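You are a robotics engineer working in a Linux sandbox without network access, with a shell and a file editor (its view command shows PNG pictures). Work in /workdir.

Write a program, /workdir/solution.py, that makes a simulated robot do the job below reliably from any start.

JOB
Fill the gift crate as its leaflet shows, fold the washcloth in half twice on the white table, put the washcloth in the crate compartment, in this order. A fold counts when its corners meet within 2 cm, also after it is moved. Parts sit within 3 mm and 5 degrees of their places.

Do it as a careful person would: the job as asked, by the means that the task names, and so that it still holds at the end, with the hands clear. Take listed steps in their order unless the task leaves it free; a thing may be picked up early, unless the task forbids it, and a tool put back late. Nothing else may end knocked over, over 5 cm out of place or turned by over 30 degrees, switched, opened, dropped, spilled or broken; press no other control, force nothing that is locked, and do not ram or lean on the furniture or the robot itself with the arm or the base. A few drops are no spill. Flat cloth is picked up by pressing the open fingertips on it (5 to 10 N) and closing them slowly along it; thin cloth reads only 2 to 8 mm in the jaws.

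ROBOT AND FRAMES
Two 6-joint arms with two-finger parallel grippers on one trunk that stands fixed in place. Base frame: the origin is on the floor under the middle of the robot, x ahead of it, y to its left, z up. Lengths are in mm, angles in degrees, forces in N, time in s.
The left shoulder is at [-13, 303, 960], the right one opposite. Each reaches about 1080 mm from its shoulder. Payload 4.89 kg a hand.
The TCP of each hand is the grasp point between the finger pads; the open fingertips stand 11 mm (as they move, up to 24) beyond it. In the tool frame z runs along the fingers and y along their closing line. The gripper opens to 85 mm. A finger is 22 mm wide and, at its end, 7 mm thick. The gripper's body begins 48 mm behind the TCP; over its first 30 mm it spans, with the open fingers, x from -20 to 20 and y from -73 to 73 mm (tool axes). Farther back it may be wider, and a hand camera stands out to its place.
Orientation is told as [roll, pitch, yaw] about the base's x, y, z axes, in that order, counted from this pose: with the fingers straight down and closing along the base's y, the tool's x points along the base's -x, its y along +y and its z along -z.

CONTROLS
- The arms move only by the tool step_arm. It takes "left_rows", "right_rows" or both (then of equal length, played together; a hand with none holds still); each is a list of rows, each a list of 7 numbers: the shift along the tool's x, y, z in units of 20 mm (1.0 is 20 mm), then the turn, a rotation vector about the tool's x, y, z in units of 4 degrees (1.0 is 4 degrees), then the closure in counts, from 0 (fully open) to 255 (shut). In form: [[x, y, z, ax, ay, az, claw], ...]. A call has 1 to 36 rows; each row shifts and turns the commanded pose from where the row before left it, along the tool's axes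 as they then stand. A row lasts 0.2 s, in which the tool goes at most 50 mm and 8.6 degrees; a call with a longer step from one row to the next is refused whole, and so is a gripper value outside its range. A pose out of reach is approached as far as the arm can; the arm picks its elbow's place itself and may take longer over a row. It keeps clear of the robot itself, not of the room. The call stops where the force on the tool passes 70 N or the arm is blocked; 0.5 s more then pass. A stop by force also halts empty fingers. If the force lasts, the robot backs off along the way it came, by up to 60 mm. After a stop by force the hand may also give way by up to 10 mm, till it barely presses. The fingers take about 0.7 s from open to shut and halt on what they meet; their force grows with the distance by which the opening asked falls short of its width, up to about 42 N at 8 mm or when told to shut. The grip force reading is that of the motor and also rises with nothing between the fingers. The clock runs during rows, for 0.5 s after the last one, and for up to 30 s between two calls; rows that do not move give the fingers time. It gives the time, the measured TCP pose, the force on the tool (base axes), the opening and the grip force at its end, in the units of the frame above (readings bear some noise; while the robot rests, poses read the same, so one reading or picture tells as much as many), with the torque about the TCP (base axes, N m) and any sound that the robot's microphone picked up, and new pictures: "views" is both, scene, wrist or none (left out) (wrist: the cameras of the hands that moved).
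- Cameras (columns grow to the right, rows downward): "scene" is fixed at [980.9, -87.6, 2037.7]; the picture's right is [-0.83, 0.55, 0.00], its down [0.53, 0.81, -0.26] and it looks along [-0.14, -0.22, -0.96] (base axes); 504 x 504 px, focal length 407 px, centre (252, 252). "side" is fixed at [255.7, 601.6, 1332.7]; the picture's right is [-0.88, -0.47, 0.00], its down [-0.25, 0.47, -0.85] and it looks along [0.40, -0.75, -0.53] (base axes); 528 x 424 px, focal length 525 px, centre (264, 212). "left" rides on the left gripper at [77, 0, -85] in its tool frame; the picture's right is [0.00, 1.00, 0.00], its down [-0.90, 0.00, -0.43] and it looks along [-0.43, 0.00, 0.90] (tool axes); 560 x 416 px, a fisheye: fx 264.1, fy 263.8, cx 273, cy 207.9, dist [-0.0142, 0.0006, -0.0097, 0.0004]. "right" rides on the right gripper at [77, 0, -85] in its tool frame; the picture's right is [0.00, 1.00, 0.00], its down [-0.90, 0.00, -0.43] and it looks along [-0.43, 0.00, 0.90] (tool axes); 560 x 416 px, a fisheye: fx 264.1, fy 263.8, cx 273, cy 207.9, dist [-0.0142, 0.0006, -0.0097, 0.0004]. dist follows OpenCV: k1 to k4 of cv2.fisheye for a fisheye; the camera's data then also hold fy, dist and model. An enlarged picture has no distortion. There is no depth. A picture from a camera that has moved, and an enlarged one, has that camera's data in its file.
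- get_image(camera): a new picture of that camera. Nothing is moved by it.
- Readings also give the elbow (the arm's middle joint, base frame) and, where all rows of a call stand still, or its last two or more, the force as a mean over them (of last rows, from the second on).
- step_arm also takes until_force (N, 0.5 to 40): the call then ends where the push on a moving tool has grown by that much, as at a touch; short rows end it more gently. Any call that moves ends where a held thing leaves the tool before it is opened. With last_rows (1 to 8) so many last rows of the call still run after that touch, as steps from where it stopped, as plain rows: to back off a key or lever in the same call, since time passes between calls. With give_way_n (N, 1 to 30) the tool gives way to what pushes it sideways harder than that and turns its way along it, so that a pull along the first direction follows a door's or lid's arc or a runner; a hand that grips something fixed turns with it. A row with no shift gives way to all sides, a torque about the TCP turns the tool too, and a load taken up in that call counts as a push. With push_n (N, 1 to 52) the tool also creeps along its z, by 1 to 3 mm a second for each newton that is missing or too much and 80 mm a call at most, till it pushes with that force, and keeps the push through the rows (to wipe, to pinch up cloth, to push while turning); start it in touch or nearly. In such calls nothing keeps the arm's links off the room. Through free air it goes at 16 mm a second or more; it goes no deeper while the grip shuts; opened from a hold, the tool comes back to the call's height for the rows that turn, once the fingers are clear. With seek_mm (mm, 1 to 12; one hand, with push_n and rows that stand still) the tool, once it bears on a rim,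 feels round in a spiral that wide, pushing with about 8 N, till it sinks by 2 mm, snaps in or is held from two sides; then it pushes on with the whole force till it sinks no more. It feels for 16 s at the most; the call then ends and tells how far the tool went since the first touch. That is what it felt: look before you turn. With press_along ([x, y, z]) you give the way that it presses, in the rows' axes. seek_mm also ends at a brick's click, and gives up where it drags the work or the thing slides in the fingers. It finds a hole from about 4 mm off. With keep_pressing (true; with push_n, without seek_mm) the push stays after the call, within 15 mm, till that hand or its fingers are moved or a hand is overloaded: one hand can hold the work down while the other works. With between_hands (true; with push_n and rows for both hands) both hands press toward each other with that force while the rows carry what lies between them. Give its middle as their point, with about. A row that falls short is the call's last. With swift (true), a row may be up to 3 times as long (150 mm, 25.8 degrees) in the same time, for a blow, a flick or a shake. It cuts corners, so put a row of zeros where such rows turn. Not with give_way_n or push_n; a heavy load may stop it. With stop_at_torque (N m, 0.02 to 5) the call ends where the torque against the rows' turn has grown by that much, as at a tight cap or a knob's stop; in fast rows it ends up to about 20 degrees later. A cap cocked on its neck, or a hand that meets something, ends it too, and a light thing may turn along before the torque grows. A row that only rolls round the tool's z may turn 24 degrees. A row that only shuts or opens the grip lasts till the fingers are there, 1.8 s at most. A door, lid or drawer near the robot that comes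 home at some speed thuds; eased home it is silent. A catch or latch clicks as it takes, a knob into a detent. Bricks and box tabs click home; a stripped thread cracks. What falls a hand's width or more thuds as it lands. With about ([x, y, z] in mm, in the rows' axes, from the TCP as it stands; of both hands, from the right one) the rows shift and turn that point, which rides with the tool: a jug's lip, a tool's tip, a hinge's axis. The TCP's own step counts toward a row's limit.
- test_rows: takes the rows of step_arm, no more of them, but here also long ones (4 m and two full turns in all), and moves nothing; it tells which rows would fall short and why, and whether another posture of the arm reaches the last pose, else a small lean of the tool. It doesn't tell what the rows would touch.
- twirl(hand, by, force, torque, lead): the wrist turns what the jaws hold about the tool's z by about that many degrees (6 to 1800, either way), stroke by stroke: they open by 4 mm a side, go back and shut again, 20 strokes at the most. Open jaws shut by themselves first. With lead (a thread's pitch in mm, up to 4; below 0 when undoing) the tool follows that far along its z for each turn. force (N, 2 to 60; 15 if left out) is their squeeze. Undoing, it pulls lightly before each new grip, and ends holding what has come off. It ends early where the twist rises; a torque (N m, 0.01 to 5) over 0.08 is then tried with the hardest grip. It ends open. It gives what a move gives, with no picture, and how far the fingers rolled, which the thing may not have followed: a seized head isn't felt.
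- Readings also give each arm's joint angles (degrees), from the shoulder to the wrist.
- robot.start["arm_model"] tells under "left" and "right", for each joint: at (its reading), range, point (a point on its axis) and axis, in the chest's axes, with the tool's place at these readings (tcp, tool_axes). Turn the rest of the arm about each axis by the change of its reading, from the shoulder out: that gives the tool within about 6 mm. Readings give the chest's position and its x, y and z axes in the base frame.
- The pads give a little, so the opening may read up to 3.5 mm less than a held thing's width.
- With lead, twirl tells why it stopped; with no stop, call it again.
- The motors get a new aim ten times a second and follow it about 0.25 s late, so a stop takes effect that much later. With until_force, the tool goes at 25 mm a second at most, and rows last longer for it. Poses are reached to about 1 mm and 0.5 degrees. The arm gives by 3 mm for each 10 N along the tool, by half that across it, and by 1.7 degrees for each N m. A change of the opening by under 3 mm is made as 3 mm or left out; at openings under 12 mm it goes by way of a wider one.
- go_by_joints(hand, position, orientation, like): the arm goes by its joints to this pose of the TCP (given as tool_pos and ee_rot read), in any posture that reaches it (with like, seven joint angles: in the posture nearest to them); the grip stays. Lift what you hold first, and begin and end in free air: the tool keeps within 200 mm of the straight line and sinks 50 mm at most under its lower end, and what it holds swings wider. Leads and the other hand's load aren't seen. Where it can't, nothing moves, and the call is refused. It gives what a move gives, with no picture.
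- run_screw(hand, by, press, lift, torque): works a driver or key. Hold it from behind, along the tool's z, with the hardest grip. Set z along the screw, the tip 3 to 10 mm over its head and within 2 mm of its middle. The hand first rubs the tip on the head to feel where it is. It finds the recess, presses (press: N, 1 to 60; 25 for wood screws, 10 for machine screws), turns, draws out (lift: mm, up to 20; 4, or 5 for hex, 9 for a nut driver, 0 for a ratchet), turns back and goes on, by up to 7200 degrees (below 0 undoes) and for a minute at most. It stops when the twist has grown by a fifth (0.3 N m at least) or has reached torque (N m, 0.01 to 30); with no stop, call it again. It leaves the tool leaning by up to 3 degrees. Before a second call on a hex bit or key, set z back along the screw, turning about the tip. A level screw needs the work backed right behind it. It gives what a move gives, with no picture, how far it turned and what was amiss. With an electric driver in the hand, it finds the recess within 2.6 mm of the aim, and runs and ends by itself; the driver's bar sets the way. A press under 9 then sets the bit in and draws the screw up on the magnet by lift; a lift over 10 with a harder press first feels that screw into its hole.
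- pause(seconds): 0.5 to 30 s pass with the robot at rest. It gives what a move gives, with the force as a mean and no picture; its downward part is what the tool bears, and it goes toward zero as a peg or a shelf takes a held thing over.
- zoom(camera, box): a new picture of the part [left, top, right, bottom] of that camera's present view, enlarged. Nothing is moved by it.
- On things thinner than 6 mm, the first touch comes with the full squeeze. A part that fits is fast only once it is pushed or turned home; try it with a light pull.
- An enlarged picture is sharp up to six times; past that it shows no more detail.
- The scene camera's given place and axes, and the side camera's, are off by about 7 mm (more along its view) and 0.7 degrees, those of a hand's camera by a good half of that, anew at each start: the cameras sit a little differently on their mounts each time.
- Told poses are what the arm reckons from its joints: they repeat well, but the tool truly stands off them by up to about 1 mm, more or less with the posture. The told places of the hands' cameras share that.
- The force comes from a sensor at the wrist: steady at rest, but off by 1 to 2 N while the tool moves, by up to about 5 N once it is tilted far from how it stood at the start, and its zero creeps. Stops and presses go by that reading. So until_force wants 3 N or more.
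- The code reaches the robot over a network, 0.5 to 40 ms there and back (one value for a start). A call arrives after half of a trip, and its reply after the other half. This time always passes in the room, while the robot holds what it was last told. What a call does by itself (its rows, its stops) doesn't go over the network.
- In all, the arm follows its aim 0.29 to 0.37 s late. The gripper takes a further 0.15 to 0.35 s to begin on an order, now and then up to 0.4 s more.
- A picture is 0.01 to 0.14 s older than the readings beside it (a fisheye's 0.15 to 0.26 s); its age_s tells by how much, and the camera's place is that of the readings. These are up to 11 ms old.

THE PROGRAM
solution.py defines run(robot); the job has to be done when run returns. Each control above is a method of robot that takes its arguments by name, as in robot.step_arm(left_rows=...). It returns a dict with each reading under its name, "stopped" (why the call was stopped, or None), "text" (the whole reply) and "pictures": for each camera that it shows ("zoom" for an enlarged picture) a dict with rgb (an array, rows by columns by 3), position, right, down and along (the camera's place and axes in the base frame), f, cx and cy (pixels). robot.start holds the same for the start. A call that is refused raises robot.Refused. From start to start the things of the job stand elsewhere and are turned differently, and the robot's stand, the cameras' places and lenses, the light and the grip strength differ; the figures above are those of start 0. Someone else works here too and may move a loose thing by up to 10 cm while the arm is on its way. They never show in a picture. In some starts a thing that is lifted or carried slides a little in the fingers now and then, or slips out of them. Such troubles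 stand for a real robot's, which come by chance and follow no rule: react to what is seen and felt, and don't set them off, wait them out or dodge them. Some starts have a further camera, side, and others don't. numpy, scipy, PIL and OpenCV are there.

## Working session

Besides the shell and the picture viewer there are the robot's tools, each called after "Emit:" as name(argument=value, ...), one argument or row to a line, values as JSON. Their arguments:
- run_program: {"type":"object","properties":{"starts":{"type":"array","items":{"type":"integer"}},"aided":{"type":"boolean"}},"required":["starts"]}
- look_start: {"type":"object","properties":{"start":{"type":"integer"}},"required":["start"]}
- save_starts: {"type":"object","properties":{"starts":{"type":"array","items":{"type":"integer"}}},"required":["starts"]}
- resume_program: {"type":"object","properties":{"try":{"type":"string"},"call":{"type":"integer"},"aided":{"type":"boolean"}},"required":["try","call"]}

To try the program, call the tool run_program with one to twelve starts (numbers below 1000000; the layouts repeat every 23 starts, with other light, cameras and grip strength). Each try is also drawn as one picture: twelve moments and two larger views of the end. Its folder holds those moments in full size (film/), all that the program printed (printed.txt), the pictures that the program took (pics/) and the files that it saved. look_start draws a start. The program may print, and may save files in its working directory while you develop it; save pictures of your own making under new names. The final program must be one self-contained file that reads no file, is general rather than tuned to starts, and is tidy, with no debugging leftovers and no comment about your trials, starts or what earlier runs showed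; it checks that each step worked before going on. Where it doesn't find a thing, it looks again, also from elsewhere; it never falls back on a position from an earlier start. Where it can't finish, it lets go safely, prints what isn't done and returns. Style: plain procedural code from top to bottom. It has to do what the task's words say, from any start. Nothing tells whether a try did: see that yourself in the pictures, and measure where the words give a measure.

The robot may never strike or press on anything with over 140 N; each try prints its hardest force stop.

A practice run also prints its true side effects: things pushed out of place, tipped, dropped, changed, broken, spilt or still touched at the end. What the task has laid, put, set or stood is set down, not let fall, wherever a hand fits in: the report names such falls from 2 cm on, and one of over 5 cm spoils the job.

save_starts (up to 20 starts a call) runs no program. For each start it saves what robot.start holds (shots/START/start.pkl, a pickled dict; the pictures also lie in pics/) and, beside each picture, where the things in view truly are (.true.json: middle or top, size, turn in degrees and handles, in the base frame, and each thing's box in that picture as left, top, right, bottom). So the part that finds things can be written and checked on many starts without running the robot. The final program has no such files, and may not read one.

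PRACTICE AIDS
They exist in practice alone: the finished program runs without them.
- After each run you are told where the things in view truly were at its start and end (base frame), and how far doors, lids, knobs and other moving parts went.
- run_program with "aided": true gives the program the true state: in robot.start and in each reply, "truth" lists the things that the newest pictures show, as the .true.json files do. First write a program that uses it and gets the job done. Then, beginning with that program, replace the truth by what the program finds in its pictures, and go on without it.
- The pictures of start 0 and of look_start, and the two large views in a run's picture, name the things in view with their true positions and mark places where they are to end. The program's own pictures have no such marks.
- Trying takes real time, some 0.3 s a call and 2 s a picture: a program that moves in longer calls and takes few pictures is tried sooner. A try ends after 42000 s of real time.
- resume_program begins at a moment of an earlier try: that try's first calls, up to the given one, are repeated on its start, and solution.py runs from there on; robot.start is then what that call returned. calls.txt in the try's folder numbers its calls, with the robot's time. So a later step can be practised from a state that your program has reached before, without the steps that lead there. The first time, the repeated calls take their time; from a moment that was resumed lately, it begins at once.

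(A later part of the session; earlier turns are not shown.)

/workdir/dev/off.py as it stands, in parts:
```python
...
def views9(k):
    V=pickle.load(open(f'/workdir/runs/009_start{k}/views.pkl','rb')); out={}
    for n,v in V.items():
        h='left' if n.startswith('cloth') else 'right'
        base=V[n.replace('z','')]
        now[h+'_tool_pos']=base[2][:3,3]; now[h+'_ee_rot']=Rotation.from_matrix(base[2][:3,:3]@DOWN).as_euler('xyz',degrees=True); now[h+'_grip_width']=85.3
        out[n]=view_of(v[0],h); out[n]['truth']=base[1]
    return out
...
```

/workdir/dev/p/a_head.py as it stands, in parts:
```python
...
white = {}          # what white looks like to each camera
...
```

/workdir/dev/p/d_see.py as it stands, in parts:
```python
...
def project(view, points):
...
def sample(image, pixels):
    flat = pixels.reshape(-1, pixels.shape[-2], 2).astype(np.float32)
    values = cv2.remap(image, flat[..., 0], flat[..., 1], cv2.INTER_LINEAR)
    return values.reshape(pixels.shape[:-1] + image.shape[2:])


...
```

```bash
cd /workdir/dev; cat p/dbg.py p/dbg2.py off.py drops.py x2.py x3.py sh.sh mont.py; cat lib1.py e6.py
```

```text
import os, re, time, pickle
_LOG = open('log.txt', 'w')
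np.set_printoptions(suppress=True, precision=1, linewidth=250)
def LOG(*a): print('%.1f' % now.get('clock', 0), *a, file=_LOG, flush=True)
def START(): return int(re.findall(r'start(\d+)', os.getcwd())[0])
def TRUE(r, name): return next((t for t in r.get('truth', []) if name in t['name']), None)
_TN = {'dish': 'dish', 'soap': 'honey', 'jar': 'jar', 'tablet': 'tablet', 'vial': 'vial', 'crate': 'gift crate'}
def TR(name, pose):
    t = TRUE(now, _TN[name])
    if t is None: return ''
    c = pose[:3, 3] + pose[:3, 2] * SIZE[name][2] / 2
    return 'ERR %s %s tilt %s' % ((c - t['centre']).round(1), '' if name in DRUMS else round(wrapped(heading(pose[:, 0]) - t['yaw'], 180), 1), t.get('tilt'))

def NOISE(): return ' '.join('!!' + l[:110] for l in now.get('text', '').split('\n') if re.search('sound|reach|heard|thud|left the', l))
def INHAND(name):
    t = TRUE(now, _TN[name])
    return '' if t is None else 'TRUE in tool %s tilt %s' % (carried(np.linalg.inv(measured('right')), t['centre']), t.get('tilt'))

def TRC(pose):
    t = TRUE(now, 'gift crate')
    return '' if t is None else 'true %s %s' % (t.get('centre', t.get('top')), t.get('yaw'))
_look = look
_n = [0]
def look(robot, name, *a, **k):
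    v = _look(robot, name, *a, **k)
    _n[0] += 1
    os.makedirs('v', exist_ok=True)
    raw = {q: v[q] for q in v if q not in ('tones', 'hue', 'strength', 'red', 'tensor', 'rgb')}
    raw['png'] = cv2.imencode('.png', v['rgb'])[1]
    pickle.dump((raw, {q: now[q] for q in now if q != 'pictures'}, dict(world), dict(mount), dict(white)), open('v/%03d.pkl' % _n[0], 'wb'))
    LOG('look', _n[0], name)
    return v
import sys, pickle, json, glob, os
sys.path.insert(0,'/workdir/dev')
from vis import grid
_src=''.join(open('/workdir/dev/p/'+f).read() for f in sorted(os.listdir('/workdir/dev/p')) if f[1]=='_')
open('/tmp/_all.py','w').write(_src)
exec(compile(_src,'/tmp/_all.py','exec'))
np.set_printoptions(suppress=True, precision=2, linewidth=220)
def LOG(*a): pass
def truths(k):
    T={}
    for f in glob.glob(f'/workdir/shots/{k%23}/pics/*.true.json'):
        for t in json.load(open(f))['things']: T[t['name']]=t
    return T
def views9(k):
    V=pickle.load(open(f'/workdir/runs/009_start{k}/views.pkl','rb')); out={}
    for n,v in V.items():
        h='left' if n.startswith('cloth') else 'right'
        base=V[n.replace('z','')]
        now[h+'_tool_pos']=base[2][:3,3]; now[h+'_ee_rot']=Rotation.from_matrix(base[2][:3,:3]@DOWN).as_euler('xyz',degrees=True); now[h+'_grip_width']=85.3
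        out[n]=view_of(v[0],h); out[n]['truth']=base[1]
    return out
def draw(view, pts, col=(255,0,0), s=2, im=None):
    im=cv2.resize(view['rgb'],None,fx=s,fy=s,interpolation=cv2.INTER_CUBIC) if im is None else im
    for u in project(view,pts): cv2.circle(im,(int((u[0]+.5)*s),int((u[1]+.5)*s)),1,col,-1)
    return im
def TR(*a): return ''
NOISE=INHAND=TRC=TR
_last=[None]
def recall(run, n):
    if _last[0]!=run:
        _last[0]=run; wood.clear()
        for i in (1,2): _recall(run,i)
    return _recall(run,n)
def _recall(run, n):
    raw, nw, w, m, wh = pickle.load(open(f'/workdir/runs/{run}/v/{n:03d}.pkl','rb'))
    for d,s in ((now,nw),(world,w),(mount,m),(white,wh)): d.clear(); d.update(s)
    raw=dict(raw); raw['rgb']=cv2.imdecode(raw.pop('png'),1)
    v=view_of(raw,raw['name']); return v
TN={'dish':'bamboo soap dish','soap':'honey soap','jar':'bath salts jar','tablet':'pink bath tablet','vial':'bath oil vial'}
def true_pose(t,n): return placed(np.array(t['centre'])-[0,0,SIZE[n][2]//2],(0,0,t['yaw']))
def allviews(pat):
    for f in sorted(glob.glob(f'/workdir/runs/{pat}/v/*.pkl')):
        run,i=f.split('/')[3],int(f[-7:-4]); yield run,i,recall(run,i)
exec(open('/workdir/dev/off.py').read())
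import re
def cases():
    for f in sorted(glob.glob('/workdir/runs/013_*/log.txt')):
        run=f.split('/')[3]; ns=[]
        for l in open(f):
            if ' look ' in l: ns.append(int(l.split()[2]))
            if ' DROP ' in l: at=np.array(l.split('[')[1].split(']')[0].split(),float)
            if ' DROPPED ' in l and '{' in l: yield run,l.split()[2],ns[-3:],at,eval(l[l.index('{'):])
def crop(v,im,c,s=1,h=70):
    u=((project(v,np.array(c))+.5)*s).astype(int); im=np.pad(im,((200*s,200*s),(200*s,200*s),(0,0))); u+=200*s
    return im[u[1]-h*s:u[1]+h*s,u[0]-h*s:u[0]+h*s]
def run(robot):
    now.update(robot.start); aim.update({h: pose_of(measured(h)) for h in HANDS}); jaws.update(left=85, right=85)
    go_over(robot, 'left', np.array([480, 220, 1080, 0, 0, 0.0]))
    try:
        survey(robot)
        for name in SIZE: put_part(robot, name)
    except RuntimeError as e:
        print('FAILED', e); LOG('FAILED', e)
MODE = START() % 3
OFFSET = 1.8
def run(robot):
    now.update(robot.start); aim.update({h: pose_of(measured(h)) for h in HANDS}); jaws.update(left=85, right=85)
    go_over(robot, 'left', np.array([480, 220, 1080, 0, 0, 0.0]))
    rng = np.random.default_rng(START())
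    try:
        survey(robot)
        for name in SIZE: put_part(robot, name)
    except RuntimeError as e:
        print('FAILED', e); LOG('FAILED', e)
    for name in list(seated)[::-1]:
        try: tool, spin, width, _ = approach(robot, name)
        except RuntimeError: continue
        held = np.linalg.inv(tool) @ world[name]
        if not take(robot, name, tool, width):
            grip(robot, ['right'], width + 7); continue
        del seated[name]
        start = here('right'); way = np.array([*(rng.uniform(0, 1) * 150 * toward(rng.uniform(120, 230))), 0, 0, 0])
        lifted, over = travel_rise(name, held, start, start + way)
        move(robot, {'right': lifted}, {'right': over}, step=22)
        spot_ = carried(measured('right') @ held, [0, 0, 0]) * (1 - UP) + UP * (TABLE + 25)
        move(robot, {'right': over + [*(-30 * unit(way[:3])), 0, 0, 0]}, step=8, width=min(width + 8, 85))
        del world[name]
        LOG('DROP', name, spot_)
        for yaw, tilt in ((-42, 20), (0, 0), (42, 20)):
            track_crate(look_at(robot, 'right', spot_, yaw, 240, tilt))
        t = TRUE(now, _TN[name]); LOG('DROPPED', name, t)
        if t: world[name] = placed(np.array(t['centre']) - UP * SIZE[name][2] / 2, (0, 0, t['yaw']))
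#!/bin/bash
# sh.sh run from-pattern n [exclude]
sed 's/np.float64//g' /workdir/runs/$1/log.txt | awk "/$2/{f=1} f" | grep -vE "${4:-move \[|look|track crate|grip }" | head -${3:-20} | cut -c1-${5:-175}
#!/usr/bin/env python3
"""mont.py out cols size files..."""
import sys, cv2, numpy as np, os
out, cols, size = sys.argv[1], int(sys.argv[2]), int(sys.argv[3])
ims=[]
for f in sys.argv[4:]:
    im=cv2.imread(f)
    s=size/max(im.shape[:2]); im=cv2.resize(im,None,fx=s,fy=s,interpolation=cv2.INTER_AREA)
    cv2.putText(im,'/'.join(f.split('/')[-3::2])[-34:] if len(set(os.path.dirname(x) for x in sys.argv[4:]))>1 else os.path.basename(f),(3,12),0,0.42,(0,0,255),1)
    ims.append(im)
H=max(i.shape[0] for i in ims); W=max(i.shape[1] for i in ims)
ims=[np.pad(i,((0,H-i.shape[0]),(0,W-i.shape[1]),(0,0))) for i in ims]
while len(ims)%cols: ims.append(ims[0]*0)
cv2.imwrite(out,np.vstack([np.hstack(ims[i:i+cols]) for i in range(0,len(ims),cols)]))
import time, os, re
import numpy as np, cv2
from scipy.spatial.transform import Rotation as Rot, Slerp
DOWN = np.diag([-1.0, 1.0, -1.0]); UP = np.array([0, 0, 1.0])
HANDS = ('left', 'right')
AIM, NOW, CL, LAST = {}, {}, {'left': 0, 'right': 0}, {}
LOG = open('log.txt', 'w')
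def log(*a):
    print('%.1f' % LAST.get('clock', 0), *a, file=LOG, flush=True)
def START(): return int(re.findall(r'start(\d+)', os.getcwd())[0])
def unit(v):
    v = np.asarray(v, float); return v / np.linalg.norm(v)
def rz(a): return Rot.from_euler('z', a, degrees=True).as_matrix()
def tool(yaw, tilt=0, fwd=0):
    return Rot.from_euler('y', -fwd, degrees=True).as_matrix() @ rz(yaw) @ Rot.from_euler('y', -tilt, degrees=True).as_matrix() @ DOWN
def heading(d): return np.degrees(np.arctan2(d[1], d[0]))
def counts(w): return float(np.clip((85.0 - w) / 85.0 * 255, 0, 255))
def tip(w): return float(np.interp(w, [0, 20, 40, 60, 85], [24, 23.6, 22, 18.5, 11]))
def note(r, sync=()):
    for h in HANDS:
        NOW[h] = (np.array(r[h + '_tool_pos'], float), Rot.from_euler('xyz', r[h + '_ee_rot'], degrees=True).as_matrix() @ DOWN)
        if h in sync: AIM[h] = NOW[h]
    LAST.update(r)
    return r
def rows_for(h, way):
    p, R = AIM[h]; rows = []
    for q, Q, c in way:
        rows.append([float(v) for v in (*(R.T @ (q - p) / 20), *(Rot.from_matrix(R.T @ Q).as_rotvec(degrees=True) / 4), c)])
        p, R = q, Q
    return rows
def move(robot, legs, step=40, claw=None, sync=False, **kw):
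    """legs: list of {hand: (pos, R)}"""
    if isinstance(legs, dict): legs = [legs]
    hands = list(legs[0]); way = {h: [] for h in hands}; at = {h: AIM[h] for h in hands}
    if claw is not None:
        for h in hands: CL[h] = claw
    for leg in legs:
        leg = {h: (np.array(leg[h][0], float), at[h][1] if leg[h][1] is None else leg[h][1]) for h in hands}
        n = max(max(1, int(np.ceil(np.linalg.norm(leg[h][0] - at[h][0]) / step)), int(np.ceil(np.degrees(Rot.from_matrix(at[h][1].T @ leg[h][1]).magnitude()) / 8.4))) for h in hands)
        for h in hands:
            sl = Slerp([0, 1], Rot.from_matrix([at[h][1], leg[h][1]]))
            way[h] += [(at[h][0] + (leg[h][0] - at[h][0]) * t, sl(t).as_matrix(), CL[h]) for t in np.arange(1, n + 1) / n]
        at = leg
    N = len(way[hands[0]]); t = time.time()
    for i in range(0, N, 36):
        k = dict(kw)
        if i + 36 < N: k.pop('views', None)
        r = note(robot.step_arm(**{h + '_rows': rows_for(h, way[h][i:i + 36]) for h in hands}, **k))
        for h in hands: AIM[h] = way[h][i:i + 36][-1][:2]
        short = [l for l in r['text'].split('\n') if 'reach' in l or 'short' in l or 'sound' in l or 'heard' in l]
        if r['stopped'] or short or sync: note(r, hands)
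        if short: log('   !!', short)
        if r['stopped']: break
    for h in hands:
        log(h[0], 'aim', at[h][0].round(1), 'at', r[h + '_tool_pos'], r[h + '_ee_rot'], 'F', r[h + '_force'], 'w', r[h + '_grip_width'], (r['stopped'] or '')[:60], 'n', N, 'real %.0f' % (time.time() - t))
    return r
def truth(r, name):
    return next((t for t in r['truth'] if t['name'] == name), None)
def proj(c, P):
    d = np.asarray(P, float) - c['position']
    x, y, z = d @ c['right'], d @ c['down'], d @ c['along']
    if 'dist' in c:
        r = np.hypot(x, y) + 1e-9; t = np.arctan2(r, z); k = c['dist']
        s = t * (1 + k[0] * t**2 + k[1] * t**4 + k[2] * t**6 + k[3] * t**8) / r
        return np.stack([c['cx'] + c['f'] * x * s, c['cy'] + c['fy'] * y * s], -1)
    return np.stack([c['cx'] + c['f'] * x / z, c['cy'] + c['f'] * y / z], -1)
def zoom_at(robot, cam, P, rad):
    c = robot.start['pictures'][cam]
    u = proj(c, P); h = rad * c['f'] / np.linalg.norm(np.array(P) - c['position'])
    H, W = c['rgb'].shape[:2]
    return robot.zoom(camera=cam, box=[int(max(0, u[0] - h)), int(max(0, u[1] - h)), int(min(W, u[0] + h)), int(min(H, u[1] + h))])
def ortho(c, ctr, half, z, res=1.0):
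    g = np.arange(-half, half, res)
    X, Y = np.meshgrid(ctr[0] + g, ctr[1] + g)
    u = proj(c, np.stack([X, Y, X * 0 + z], -1)).astype(np.float32)
    return cv2.remap(c['rgb'], u[..., 0], u[..., 1], cv2.INTER_LINEAR)
def outline(c, ctr, half=250):
    im = cv2.GaussianBlur(ortho(c, ctr, half, 743).astype(np.float32), (0, 0), 1)
    m = ((im[..., 1] + im[..., 2]) / 2 > 1.3 * im[..., 0] + 3).astype(np.uint8)
    k = max(cv2.findContours(m, cv2.RETR_EXTERNAL, cv2.CHAIN_APPROX_NONE)[0], key=cv2.contourArea)
    return k[:, 0] + np.array(ctr[:2]) - half
def corner_dirs(k, p):
    d = np.linalg.norm(k - p[:2], axis=1)
    n = len(k); i = np.arange(n)
    a, b = k[(i + 25) % n] - k, k[(i - 25) % n] - k
    ang = np.einsum('ij,ij->i', a, b) / np.linalg.norm(a, axis=1) / np.linalg.norm(b, axis=1)
    j = np.argmax(np.where(d < 35, ang, -9))
    return k[j], unit(k[(j + 30) % n] - k[(j + 4) % n]), unit(k[(j - 30) % n] - k[(j - 4) % n])
BASE = {'left': np.array([60., 420, 960]), 'right': np.array([60., -420, 960])}
def stretch(h, p, R):
    s = -1 if h == 'left' else 1
    w = np.array(p) - 242 * R[:, 2] - BASE[h]
    a = np.arctan2(w[1], w[0]) - s * np.arcsin(134 / np.hypot(w[0], w[1]))
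    n = np.array([-np.sin(a), np.cos(a), 0])
    return np.linalg.norm(w - s * 134 * n - 100 * unit(np.cross(R[:, 2], n)))
def reach_tilt(h, p, yaw, lim=800):
    for t in sorted(range(-45, 46, 3), key=abs):
        R = tool(yaw, t)
        if stretch(h, np.array([p[0], p[1], 790]) - 24 * R[:, 2], R) < lim: return t
    return 0
def look(robot, P, rad=200, cams=('scene',), tag=''):
    t = None
    for c in cams:
        if c in robot.start['pictures']:
            try: t = truth(zoom_at(robot, c, P, rad), 'washcloth') or t
            except robot.Refused: pass
    t = t or truth(robot.get_image(camera='left'), 'washcloth') or truth(robot.get_image(camera='right'), 'washcloth')
    own = np.array(t['own_corners'])
    log('   CLOTH', tag, own.astype(int).tolist(), 'open', t['lies_open'], 'top', t['top_z'], {k: v for k, v in t.items() if k not in ('name', 'centre', 'corners', 'top_z', 'own_corners', 'lies_open')})
    return own
def at_tip(p, R): return (np.array(p, float) - 24 * R[:, 2], R)
def tip_of(h): return AIM[h][0] + 24 * AIM[h][1][:, 2]
def pinch(robot, spots, w=36, force=7, rows=8, z=746, lift=20):
    P = {}
    for h, (p, yaw, tilt) in spots.items():
        R = tool(yaw, tilt)
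        P[h] = (np.array([p[0], p[1], z + 11 * np.sin(np.radians(abs(tilt)))]) - tip(w) * R[:, 2], R)
    move(robot, [{h: (P[h][0] + UP * 70, P[h][1]) for h in P}], step=48, claw=counts(w))
    move(robot, [{h: (P[h][0] + UP * 3, P[h][1]) for h in P}], step=25)
    cl = [counts(w)] * 4 + list(np.linspace(counts(w), 255, rows)) + [255] * 4
    for grp in ([list(P)] if all(s[2] == 0 for s in spots.values()) else [[h] for h in P]):
        r = note(robot.step_arm(**{h + '_rows': [[0, 0, 0, 0, 0, 0, float(c)] for c in cl] for h in grp}, push_n=force, press_along=[float(v) for v in P[grp[0]][1].T @ -UP], views='wrist'), grp)
        for h in grp:
            CL[h] = 255
            log('pinched', h, r[h + '_tool_pos'], r[h + '_force'], r[h + '_grip_width'], r[h + '_grip_force'], r['stopped'])
    return move(robot, {h: (AIM[h][0] + UP * (lift + 4), None) for h in P}, step=12, sync=True)
def release(robot, hands, w=30, up=70):
    r = note(robot.step_arm(**{h + '_rows': [[0, 0, 0, 0, 0, 0, counts(w)]] * 3 for h in hands}))
    for h in hands: CL[h] = counts(w)
    move(robot, [{h: (AIM[h][0] + UP * 25, None) for h in hands}], step=12)
    return move(robot, [{h: (AIM[h][0] + UP * up, None) for h in hands}], step=40, views='wrist')
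def axis_rot(ax, deg): return Rot.from_rotvec(unit(ax) * deg, degrees=True).as_matrix()
def rolled(yaw, tilt, roll): return axis_rot(rz(yaw)[:, 0], roll) @ tool(yaw, tilt)
def best_tilt(h, pts, yaw, rolls, lim=800):
    for t in sorted(range(-45, 46, 3), key=abs):
        if all(stretch(h, *at_tip([p[0], p[1], 800], rolled(yaw, t, r))) < lim for p, r in zip(pts, rolls)): return t
    return 0
def pinch1(robot, h, p, yaw, tilt, roll, w, z, bias=0, force=7, rows=8, lift=20):
    R = rolled(yaw, tilt, roll)
    low = 11 * np.sin(np.radians(abs(tilt))) + (w / 2 + 7) * np.sin(np.radians(abs(roll)))
    P = np.array([p[0], p[1], z + low]) - tip(w) * R[:, 2]
    move(robot, {h: (P + UP * 50, R)}, step=48, claw=counts(w))
    move(robot, {h: (P + UP * 3, R)}, step=25)
    d = R.T @ rz(yaw)[:, 1] * bias * (w - 10) / 2 / rows / 20
    rws = [[0, 0, 0, 0, 0, 0, counts(w)]] * 3 + [[*map(float, d), 0, 0, 0, float(c)] for c in np.linspace(counts(w), counts(10), rows + 1)[1:]] + [[0, 0, 0, 0, 0, 0, 255]] * 4
    r = note(robot.step_arm(**{h + '_rows': rws}, push_n=force, press_along=[float(v) for v in R.T @ -UP], views='wrist'), [h])
    CL[h] = 255
    log('pinched', h, r[h + '_tool_pos'], r[h + '_force'], r[h + '_grip_width'], r[h + '_grip_force'], r['stopped'])
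    return move(robot, {h: (AIM[h][0] + UP * (lift + 4), None)}, step=12, sync=True)
SG = {'left': 1, 'right': -1}
def stage1(robot, yc, shear=0, rt=0, twist=0):
    t = truth(robot.start, 'washcloth'); own = np.array(t['own_corners'])
    x0 = truth(robot.start, 'white table')['top'][0] - 350
    k = outline(zoom_at(robot, 'scene', t['centre'], 200)['pictures']['zoom'], t['centre'])
    spots = {}
    for h, i, j in (('left', 3, 2), ('right', 2, 3)):
        _, a, b = corner_dirs(k, own[i])
        if a @ (own[j] - own[i])[:2] < b @ (own[j] - own[i])[:2]: a, b = b, a
        n = unit(b - a * (a @ b))
        p = own[i][:2] + a * 15 + n * 17
        yaw = heading(a)
        if h == 'left' and yaw > 90: yaw -= 360
        spots[h] = (p, yaw, reach_tilt(h, p, yaw) if h == 'left' else rt)
    move(robot, {h: ([spots[h][0][0] - 60, spots[h][0][1] + (60 if h == 'left' else -120), 950], tool(spots[h][1] / 2)) for h in HANDS}, step=48)
    pinch(robot, spots, 44, rows=5)
    def both(x, z, d, fwd, yc=yc): return {h: at_tip([x, yc + SG[h] * d / 2, z], tool(-90 * SG[h], 0, fwd)) for h in HANDS}
    d = 246
    move(robot, [{h: (AIM[h][0] + [-20, 0, 120], None) for h in HANDS}, both(x0 + 220, 1015, d, 25)], step=35)
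    move(robot, [both(x0 + 190, 975, d, 25), both(x0 + 30, 790, d, 25), both(x0 - 20, 765, d, 25)], step=25)
    own = look(robot, [x0 + 120, yc, 750], tag='laid')
    mid = (own[0] + own[1]) / 2 + [0, shear, 0]; L = mid[0] - 39 - (x0 - 20)
    legs = [both(x0 - 20 + f * L, 745 + z, d, fw, yc + f * (mid[1] - yc)) for f, z, fw in ((0.3, 0.3 * L, 15), (0.6, 0.46 * L, 5), (0.85, 0.25 * L, 5))]
    e = unit(own[0] - own[1])
    end = {h: at_tip([*(mid + SG[h] * d / 2 * e)[:2] - [39 + SG[h] * twist, 0], 755], tool(-90 * SG[h], 0, 5)) for h in HANDS}
    move(robot, legs + [end], step=20, views='wrist')
    release(robot, HANDS)
    move(robot, {'left': ([x0 - 50, yc + 300, 980], tool(-45)), 'right': ([x0 + 30, yc - 200, 930], tool(0))}, step=48)
    own = look(robot, [x0 + 170, yc, 750], tag='fold1')
    log('ERR1', own[3] - own[0], own[2] - own[1])
    return own, x0
def report(tag, own):
    D = own[:, None] - own[None]
    log(tag, (own - own[1]).astype(int).tolist(), 'max2d %.0f max3d %.0f' % (np.linalg.norm(D[..., :2], axis=2).max(), np.linalg.norm(D, axis=2).max()))
def run(robot):
    note(robot.start, HANDS)
    A, B = dict(roll=0, bias=0), dict(roll=-10, bias=-1)
    V = [dict(A, sh=-9, rel=0, f2=68, T='ad'), dict(A, sh=-14, rel=0, f2=68, T='be'), dict(B, sh=0, rel=0, f2=68, T='cf'), dict(B, sh=0, rel=45, f2=68, T='da'),
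         dict(B, sh=-9, rel=45, f2=68, T='eb'), dict(A, sh=0, rel=45, f2=45, T='fc'), dict(B, sh=-9, rel=0, f2=45, T='ac'), dict(roll=-25, bias=1, sh=0, rel=45, f2=68, T='bd'),
         dict(roll=-25, bias=-1, sh=0, rel=0, f2=50, T='ce'), dict(mid=85, sh=0, T='ab'), dict(mid=60, sh=0, T='ba'), dict(roll=-10, bias=0, sh=-9, rel=30, f2=50, T='ca')][START() // 23]
    log('VAR', V)
    yc = 10
    own, x0 = stage1(robot, yc, V['sh'])
    A, B = own[0], own[1]
    e = unit((A - B)[:2]); f = np.array([e[1], -e[0]]); yaw = heading(f); h = 'right'
    if 'mid' in V:
        p = (A + B)[:2] / 2 - 60 * f + e * 4
        tl = best_tilt(h, [p], yaw, [0])
        pinch1(robot, h, p, yaw, tl, 0, V['mid'], 750, force=9)
        R = AIM[h][1]
        move(robot, {h: at_tip([*p, 880], R)}, step=15, views='wrist')
        look(robot, [*p, 820], 150, cams=('side',), tag='mid')
        move(robot, [{h: at_tip([*(p + e * 15), 855], R)}, {h: at_tip([*(p + e * 100), 785], R)}, {h: at_tip([*(p + e * 120), 765], R)}], step=12, views='wrist')
    else:
        w, ins = 50, 20
        a, b = A[:2] - V['f2'] * f, B[:2] - V['f2'] * f
        p, q = a - e * ins, b + e * (32 - V['rel'] / 9)
        tl = best_tilt(h, [p, q], yaw, [V['roll'], V['rel']])
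        log('tilt', tl)
        pinch1(robot, h, p, yaw, tl, V['roll'], w, 748, V['bias'])
        L = np.linalg.norm(q - p)
        move(robot, [{h: at_tip([*(p + (q - p) * s), z], rolled(yaw, tl, V['roll'] + (V['rel'] - V['roll']) * min(1, s / 0.6)))} for s, z in ((0.3, 745 + 0.33 * L), (0.6, 745 + 0.46 * L), (0.85, 755 + 0.25 * L), (1, 766))], step=18, views='wrist')
    look(robot, [x0 + 170, yc - 70, 750], 120, cams=('side',), tag='over2')
    release(robot, [h], 40)
    move(robot, {h: ([x0, yc - 220, 950], tool(0))}, step=48)
    own = look(robot, [x0 + 170, yc - 70, 750], 120, cams=('scene', 'side'), tag='fold2')
    report('ERR2', own)
    for T in V['T']:
        C = np.median(own, 0)[:2]; dg = unit(e - f)
        s, yw, w = {'a': (92, 135, 85), 'b': (55, 135, 85), 'c': (32, 135, 80), 'd': (92, 0, 85), 'e': (92, 90, 85), 'f': (92, 45, 85)}[T]
        yw = yaw + (yw - 180 if yw > 90 else yw); p = C + dg * s
        tl = best_tilt(h, [p], yw, [0])
        pinch1(robot, h, p, yw, tl, 0, w, 760 if T != 'c' else 750, force=10)
        z0 = AIM[h][0].copy() - UP * 20
        move(robot, {h: (z0 + UP * (70 if s > 60 else 120), None)}, step=15, views='wrist')
        look(robot, tip_of(h), 130, cams=('side',), tag='up' + T)
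        move(robot, {h: (z0 + UP * 6 - [*(dg * (0 if s > 60 else 25)), 0], None)}, step=12)
        release(robot, [h], 70)
        move(robot, {h: ([x0, yc - 220, 950], tool(0))}, step=48)
        own = look(robot, [x0 + 170, yc - 70, 750], 120, cams=('scene',), tag='after' + T)
        report('ERR3' + T, own)
```

View /workdir/start0/pics/000_scene.png

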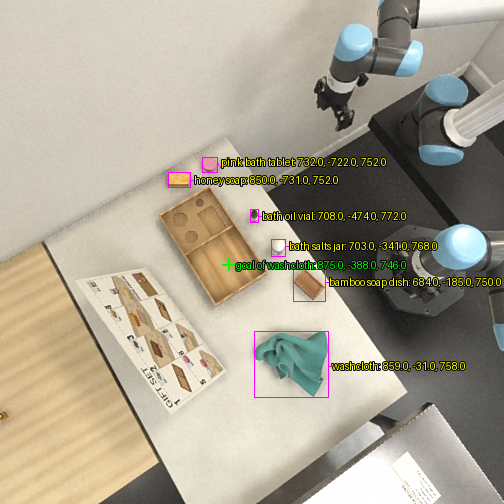

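```bash
cd /workdir/runs; ls | tr '\n' ' ' | cut -c1-1500; echo; for d in 008_*; do echo == $d; grep -hE "VAR|ERR" $d/log.txt | cut -c1-150; done 2>/dev/null | head -80
```

```text
002_start0 003_start0 004_start0 004_start1 004_start2 004_start3 004_start4 004_start5 005_start0 006_start0 006_start1 006_start11 006_start5 006_start7 006_start8 007_start0 007_start1 007_start10 007_start11 007_start23 007_start5 007_start7 007_start8 008_start0 008_start115 008_start138 008_start161 008_start184 008_start207 008_start23 008_start230 008_start253 008_start46 008_start69 008_start92 009_start0 009_start1 009_start10 009_start11 009_start2 009_start3 009_start4 009_start5 009_start6 009_start7 009_start8 009_start9 010_start0 010_start1 010_start10 010_start5 011_start0 011_start1 011_start10 011_start11 011_start2 011_start3 011_start4 011_start5 011_start6 011_start7 011_start8 011_start9 012_start0 012_start1 012_start10 012_start11 012_start2 012_start3 012_start4 012_start5 012_start6 012_start7 012_start8 012_start9 013_start23 013_start24 013_start25 013_start26 013_start27 013_start28 013_start29 013_start30 013_start31 013_start32 013_start33 013_start34 

== 008_start0
0.0 VAR {'roll': 0, 'bias': 0, 'sh': -9, 'rel': 0, 'f2': 68, 'T': 'ad'}
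31.9 ERR1 [  4. -11.  13.] [-6. -8. 13.]
53.3 ERR2 [[-1, -28, 17], [0, 0, 0], [-4, -9, 4], [2, -36, 4]] max2d 36 max3d 36
73.0 ERR3a [[2, -24, 13], [0, 0, 0], [-4, -9, 2], [2, -32, 0]] max2d 32 max3d 32
93.8 ERR3d [[-7, -36, 5], [0, 0, 0], [-23, -14, -3], [-7, -46, -3]] max2d 47 max3d 47
== 008_start115
0.0 VAR {'roll': 0, 'bias': 0, 'sh': 0, 'rel': 45, 'f2': 45, 'T': 'fc'}
31.5 ERR1 [-3. -5. 13.] [-1. -2. 14.]
51.5 ERR2 [[-5, -20, 19], [0, 0, 0], [2, -3, 6], [-8, -31, 12]] max2d 32 max3d 34
72.4 ERR3f [[-36, 14, 6], [0, 0, 0], [-58, 46, 4], [-62, 10, 8]] max2d 74 max3d 74
94.0 ERR3c [[30, -50, 0], [0, 0, 0], [2, 0, 15], [14, -18, 0]] max2d 58 max3d 59
== 008_start138
0.0 VAR {'roll': -10, 'bias': -1, 'sh': -9, 'rel': 0, 'f2': 45, 'T': 'ac'}
33.5 ERR1 [  6. -12.  13.] [ -4. -10.  12.]
52.0 ERR2 [[1, -13, 20], [0, 0, 0], [-3, -10, 4], [5, -24, 6]] max2d 25 max3d 25
71.5 ERR3a [[22, -12, 12], [0, 0, 0], [13, -11, 0], [20, -22, 0]] max2d 30 max3d 30
92.2 ERR3c [[38, -7, 7], [0, 0, 0], [23, -11, 2], [37, -21, 1]] max2d 43 max3d 43
== 008_start161
0.0 VAR {'roll': -25, 'bias': 1, 'sh': 0, 'rel': 45, 'f2': 68, 'T': 'bd'}
32.0 ERR1 [ -88. -192.    6.] [-24. -51.   3.]
49.4 ERR2 [[-1, 176, 0], [0, 0, 0], [-24, -52, 3], [-90, -19, 4]] max2d 229 max3d 229
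71.6 ERR3b [[29, 186, 0], [0, 0, 0], [32, -46, 0], [-58, 5, 0]] max2d 232 max3d 232
93.1 ERR3d [[27, 110, 0], [0, 0, 0], [38, -37, 0], [-64, 7, 0]] max2d 147 max3d 147
== 008_start184
0.0 VAR {'roll': -25, 'bias': -1, 'sh': 0, 'rel': 0, 'f2': 50, 'T': 'ce'}
32.8 ERR1 [ 0. -2. 14.] [-1. -1. 14.]
51.4 ERR2 [[-2, 13, 18], [0, 0, 0], [1, -1, 6], [3, -3, 15]] max2d 17 max3d 22
83.0 ERR3c [[4, 16, 28], [0, 0, 0], [0, -1, 16], [2, -6, 23]] max2d 22 max3d 32
105.7 ERR3e [[1, 19, 17], [0, 0, 0], [-2, -1, 6], [3, -5, 12]] max2d 24 max3d 26
== 008_start207
0.0 VAR {'mid': 85, 'sh': 0, 'T': 'ab'}
33.1 ERR1 [-1. -2. 13.] [-1. -1. 13.]
58.2 ERR2 [[2, 11, -2], [0, 0, 0], [3, -7, 6], [1, 40, -3]] max2d 47 max3d 48
81.0 ERR3a [[2, 11, -2], [0, 0, 0], [0, -7, 6], [4, 46, -2]] max2d 53 max3d 54
103.6 ERR3b [[-1, 9, -2], [0, 0, 0], [-3, -6, 4], [0, 39, -2]] max2d 45 max3d 45
== 008_start23
0.0 VAR {'roll': 0, 'bias': 0, 'sh': -14, 'rel': 0, 'f2': 68, 'T': 'be'}
33.8 ERR1 [ 11. -17.  13.] [ -8. -16.  12.]
53.0 ERR2 [[-5, -27, 17], [0, 0, 0], [-6, -16, 4], [4, -34, 6]] max2d 34 max3d 35
74.3 ERR3b [[40, -51, 29], [0, 0, 0], [36, -39, 15], [44, -55, 21]] max2d 70 max3d 73
97.0 ERR3e [[38, -67, 10], [0, 0, 0], [12, -67, 9], [36, -75, 1]] max2d 83 max3d 83
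== 008_start230
0.0 VAR {'mid': 60, 'sh': 0, 'T': 'ba'}
31.0 ERR1 [ 1. -4. 15.] [-1. -1. 13.]
53.9 ERR2 [[-5, 18, 0], [0, 0, 0], [7, -1, 11], [3, 65, 0]] max2d 66 max3d 67
76.4 ERR3b [[-12, 13, -3], [0, 0, 0], [8, 0, 12], [-22, 48, -19]] max2d 57 max3d 65
97.4 ERR3a [[-17, 13, 0], [0, 0, 0], [5, 1, 6], [-60, 19, 5]] max2d 67 max3d 67
== 008_start253
0.0 VAR {'roll': -10, 'bias': 0, 'sh': -9, 'rel': 30, 'f2': 50, 'T': 'ca'}
30.7 ERR1 [  7. -13.  13.] [ -4. -11.  12.]
51.1 ERR2 [[-6, -26, 17], [0, 0, 0], [-3, -11, 4], [1, -29, 6]] max2d 29 max3d 32
72.9 ERR3c [[1, -19, 12], [0, 0, 0], [-6, -12, 2], [3, -27, 3]] max2d 27 max3d 27
93.6 ERR3a [[0, -20, 12], [0, 0, 0], [-6, -12, 2], [2, -25, 4]] max2d 25 max3d 25
== 008_start46
0.0 VAR {'roll': -10, 'bias': -1, 'sh': 0, 'rel': 0, 'f2': 68, 'T': 'cf'}
30.4 ERR1 [-2. -2. 13.] [-1.  0. 13.]
48.5 ERR2 [[-1, 6, 18], [0, 0, 0], [1, 0, 6], [-3, -10, 13]] max2d 16 max3d 19
69.2 ERR3c [[1, 5, 21], [0, 0, 0], [2, 2, 6], [1, -9, 10]] max2d 14 max3d 22
88.4 ERR3f [[9, 6, 17], [0, 0, 0], [5, 5, 4], [7, -8, 8]] max2d 14 max3d 20
== 008_start69
0.0 VAR {'roll': -10, 'bias': -1, 'sh': 0, 'rel': 45, 'f2': 68, 'T': 'da'}
34.1 ERR1 [-1. -1. 13.] [-2. -1. 14.]
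53.0 ERR2 [[-6, -16, 16], [0, 0, 0], [0, 0, 6], [-9, -31, 3]] max2d 32 max3d 32
72.8 ERR3d [[-7, -13, 13], [0, 0, 0], [2, 5, 5], [-8, -26, 2]] max2d 33 max3d 33
92.8 ERR3a [[-4, -30, 13], [0, 0, 0], [3, -21, 4], [-7, -47, 0]] max2d 48 max3d 48
== 008_start92
0.0 VAR {'roll': -10, 'bias': -1, 'sh': -9, 'rel': 45, 'f2': 68, 'T': 'eb'}
33.0 ERR1 [-64. -48.  17.] [ -3. -18.  26.]
52.1 ERR2 [[-27, 3, 44], [0, 0, 0], [16, -14, 1], [-75, 23, 10]] max2d 98 max3d 99
77.0 ERR3e [[10, 1, 22], [0, 0, 0], [15, -20, 0], [-49, 33, 31]] max2d 83 max3d 89
98.7 ERR3b [[-13, -12, 31], [0, 0, 0], [17, -18, 0], [-77, 20, 24]] max2d 101 max3d 104
```

```bash
cd /workdir/dev; cat > /tmp/t1.py <<'E'
exec(open('/workdir/dev/off.py').read())
ims=[]
for k in range(12):
    white.clear(); V=views9(k); v=V['cloth0']
    t=[t for t in v['truth'] if t['name']=='washcloth'][0]
    c=np.array(t['centre']); g=np.arange(-170,170,1.0)
    X,Y=np.meshgrid(c[0]-g,c[1]-g,indexing='ij')
    G=np.stack([X,Y,X*0+744],-1)
    im=sample(v['rgb'],project(v,G)).copy()
    for i,p in enumerate(t['own_corners']):
        u=(int(c[1]-p[1]+170),int(c[0]-p[0]+170)); cv2.circle(im,u,3,(255,0,0),1); cv2.putText(im,'%d:%d'%(i,p[2]-740),(u[0]+4,u[1]),0,0.4,(255,0,0))
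    ims.append(im)
    if k==0: print(t, v['tool'])
cv2.imwrite('/tmp/c.png',np.vstack([np.hstack(ims[i:i+4]) for i in (0,4,8)])[...,::-1])
E
python3 /tmp/t1.py
```

```text
{'name': 'washcloth', 'centre': [859.0, -31.0, 758.0], 'corners': [[956.0, -85.0, 743.0], [871.0, 104.0, 743.0], [727.0, -36.0, 743.0], [870.0, -112.0, 759.0]], 'top_z': 800.0, 'own_corners': [[918.0, 10.0, 743.0], [956.0, -85.0, 743.0], [727.0, -36.0, 743.0], [871.0, 104.0, 743.0]], 'lies_open': 0.36} [[ -0.98  -0.     0.18 809.9 ]
 [ -0.     1.     0.    29.6 ]
 [ -0.18   0.    -0.98 974.1 ]
 [  0.     0.     0.     1.  ]]
```

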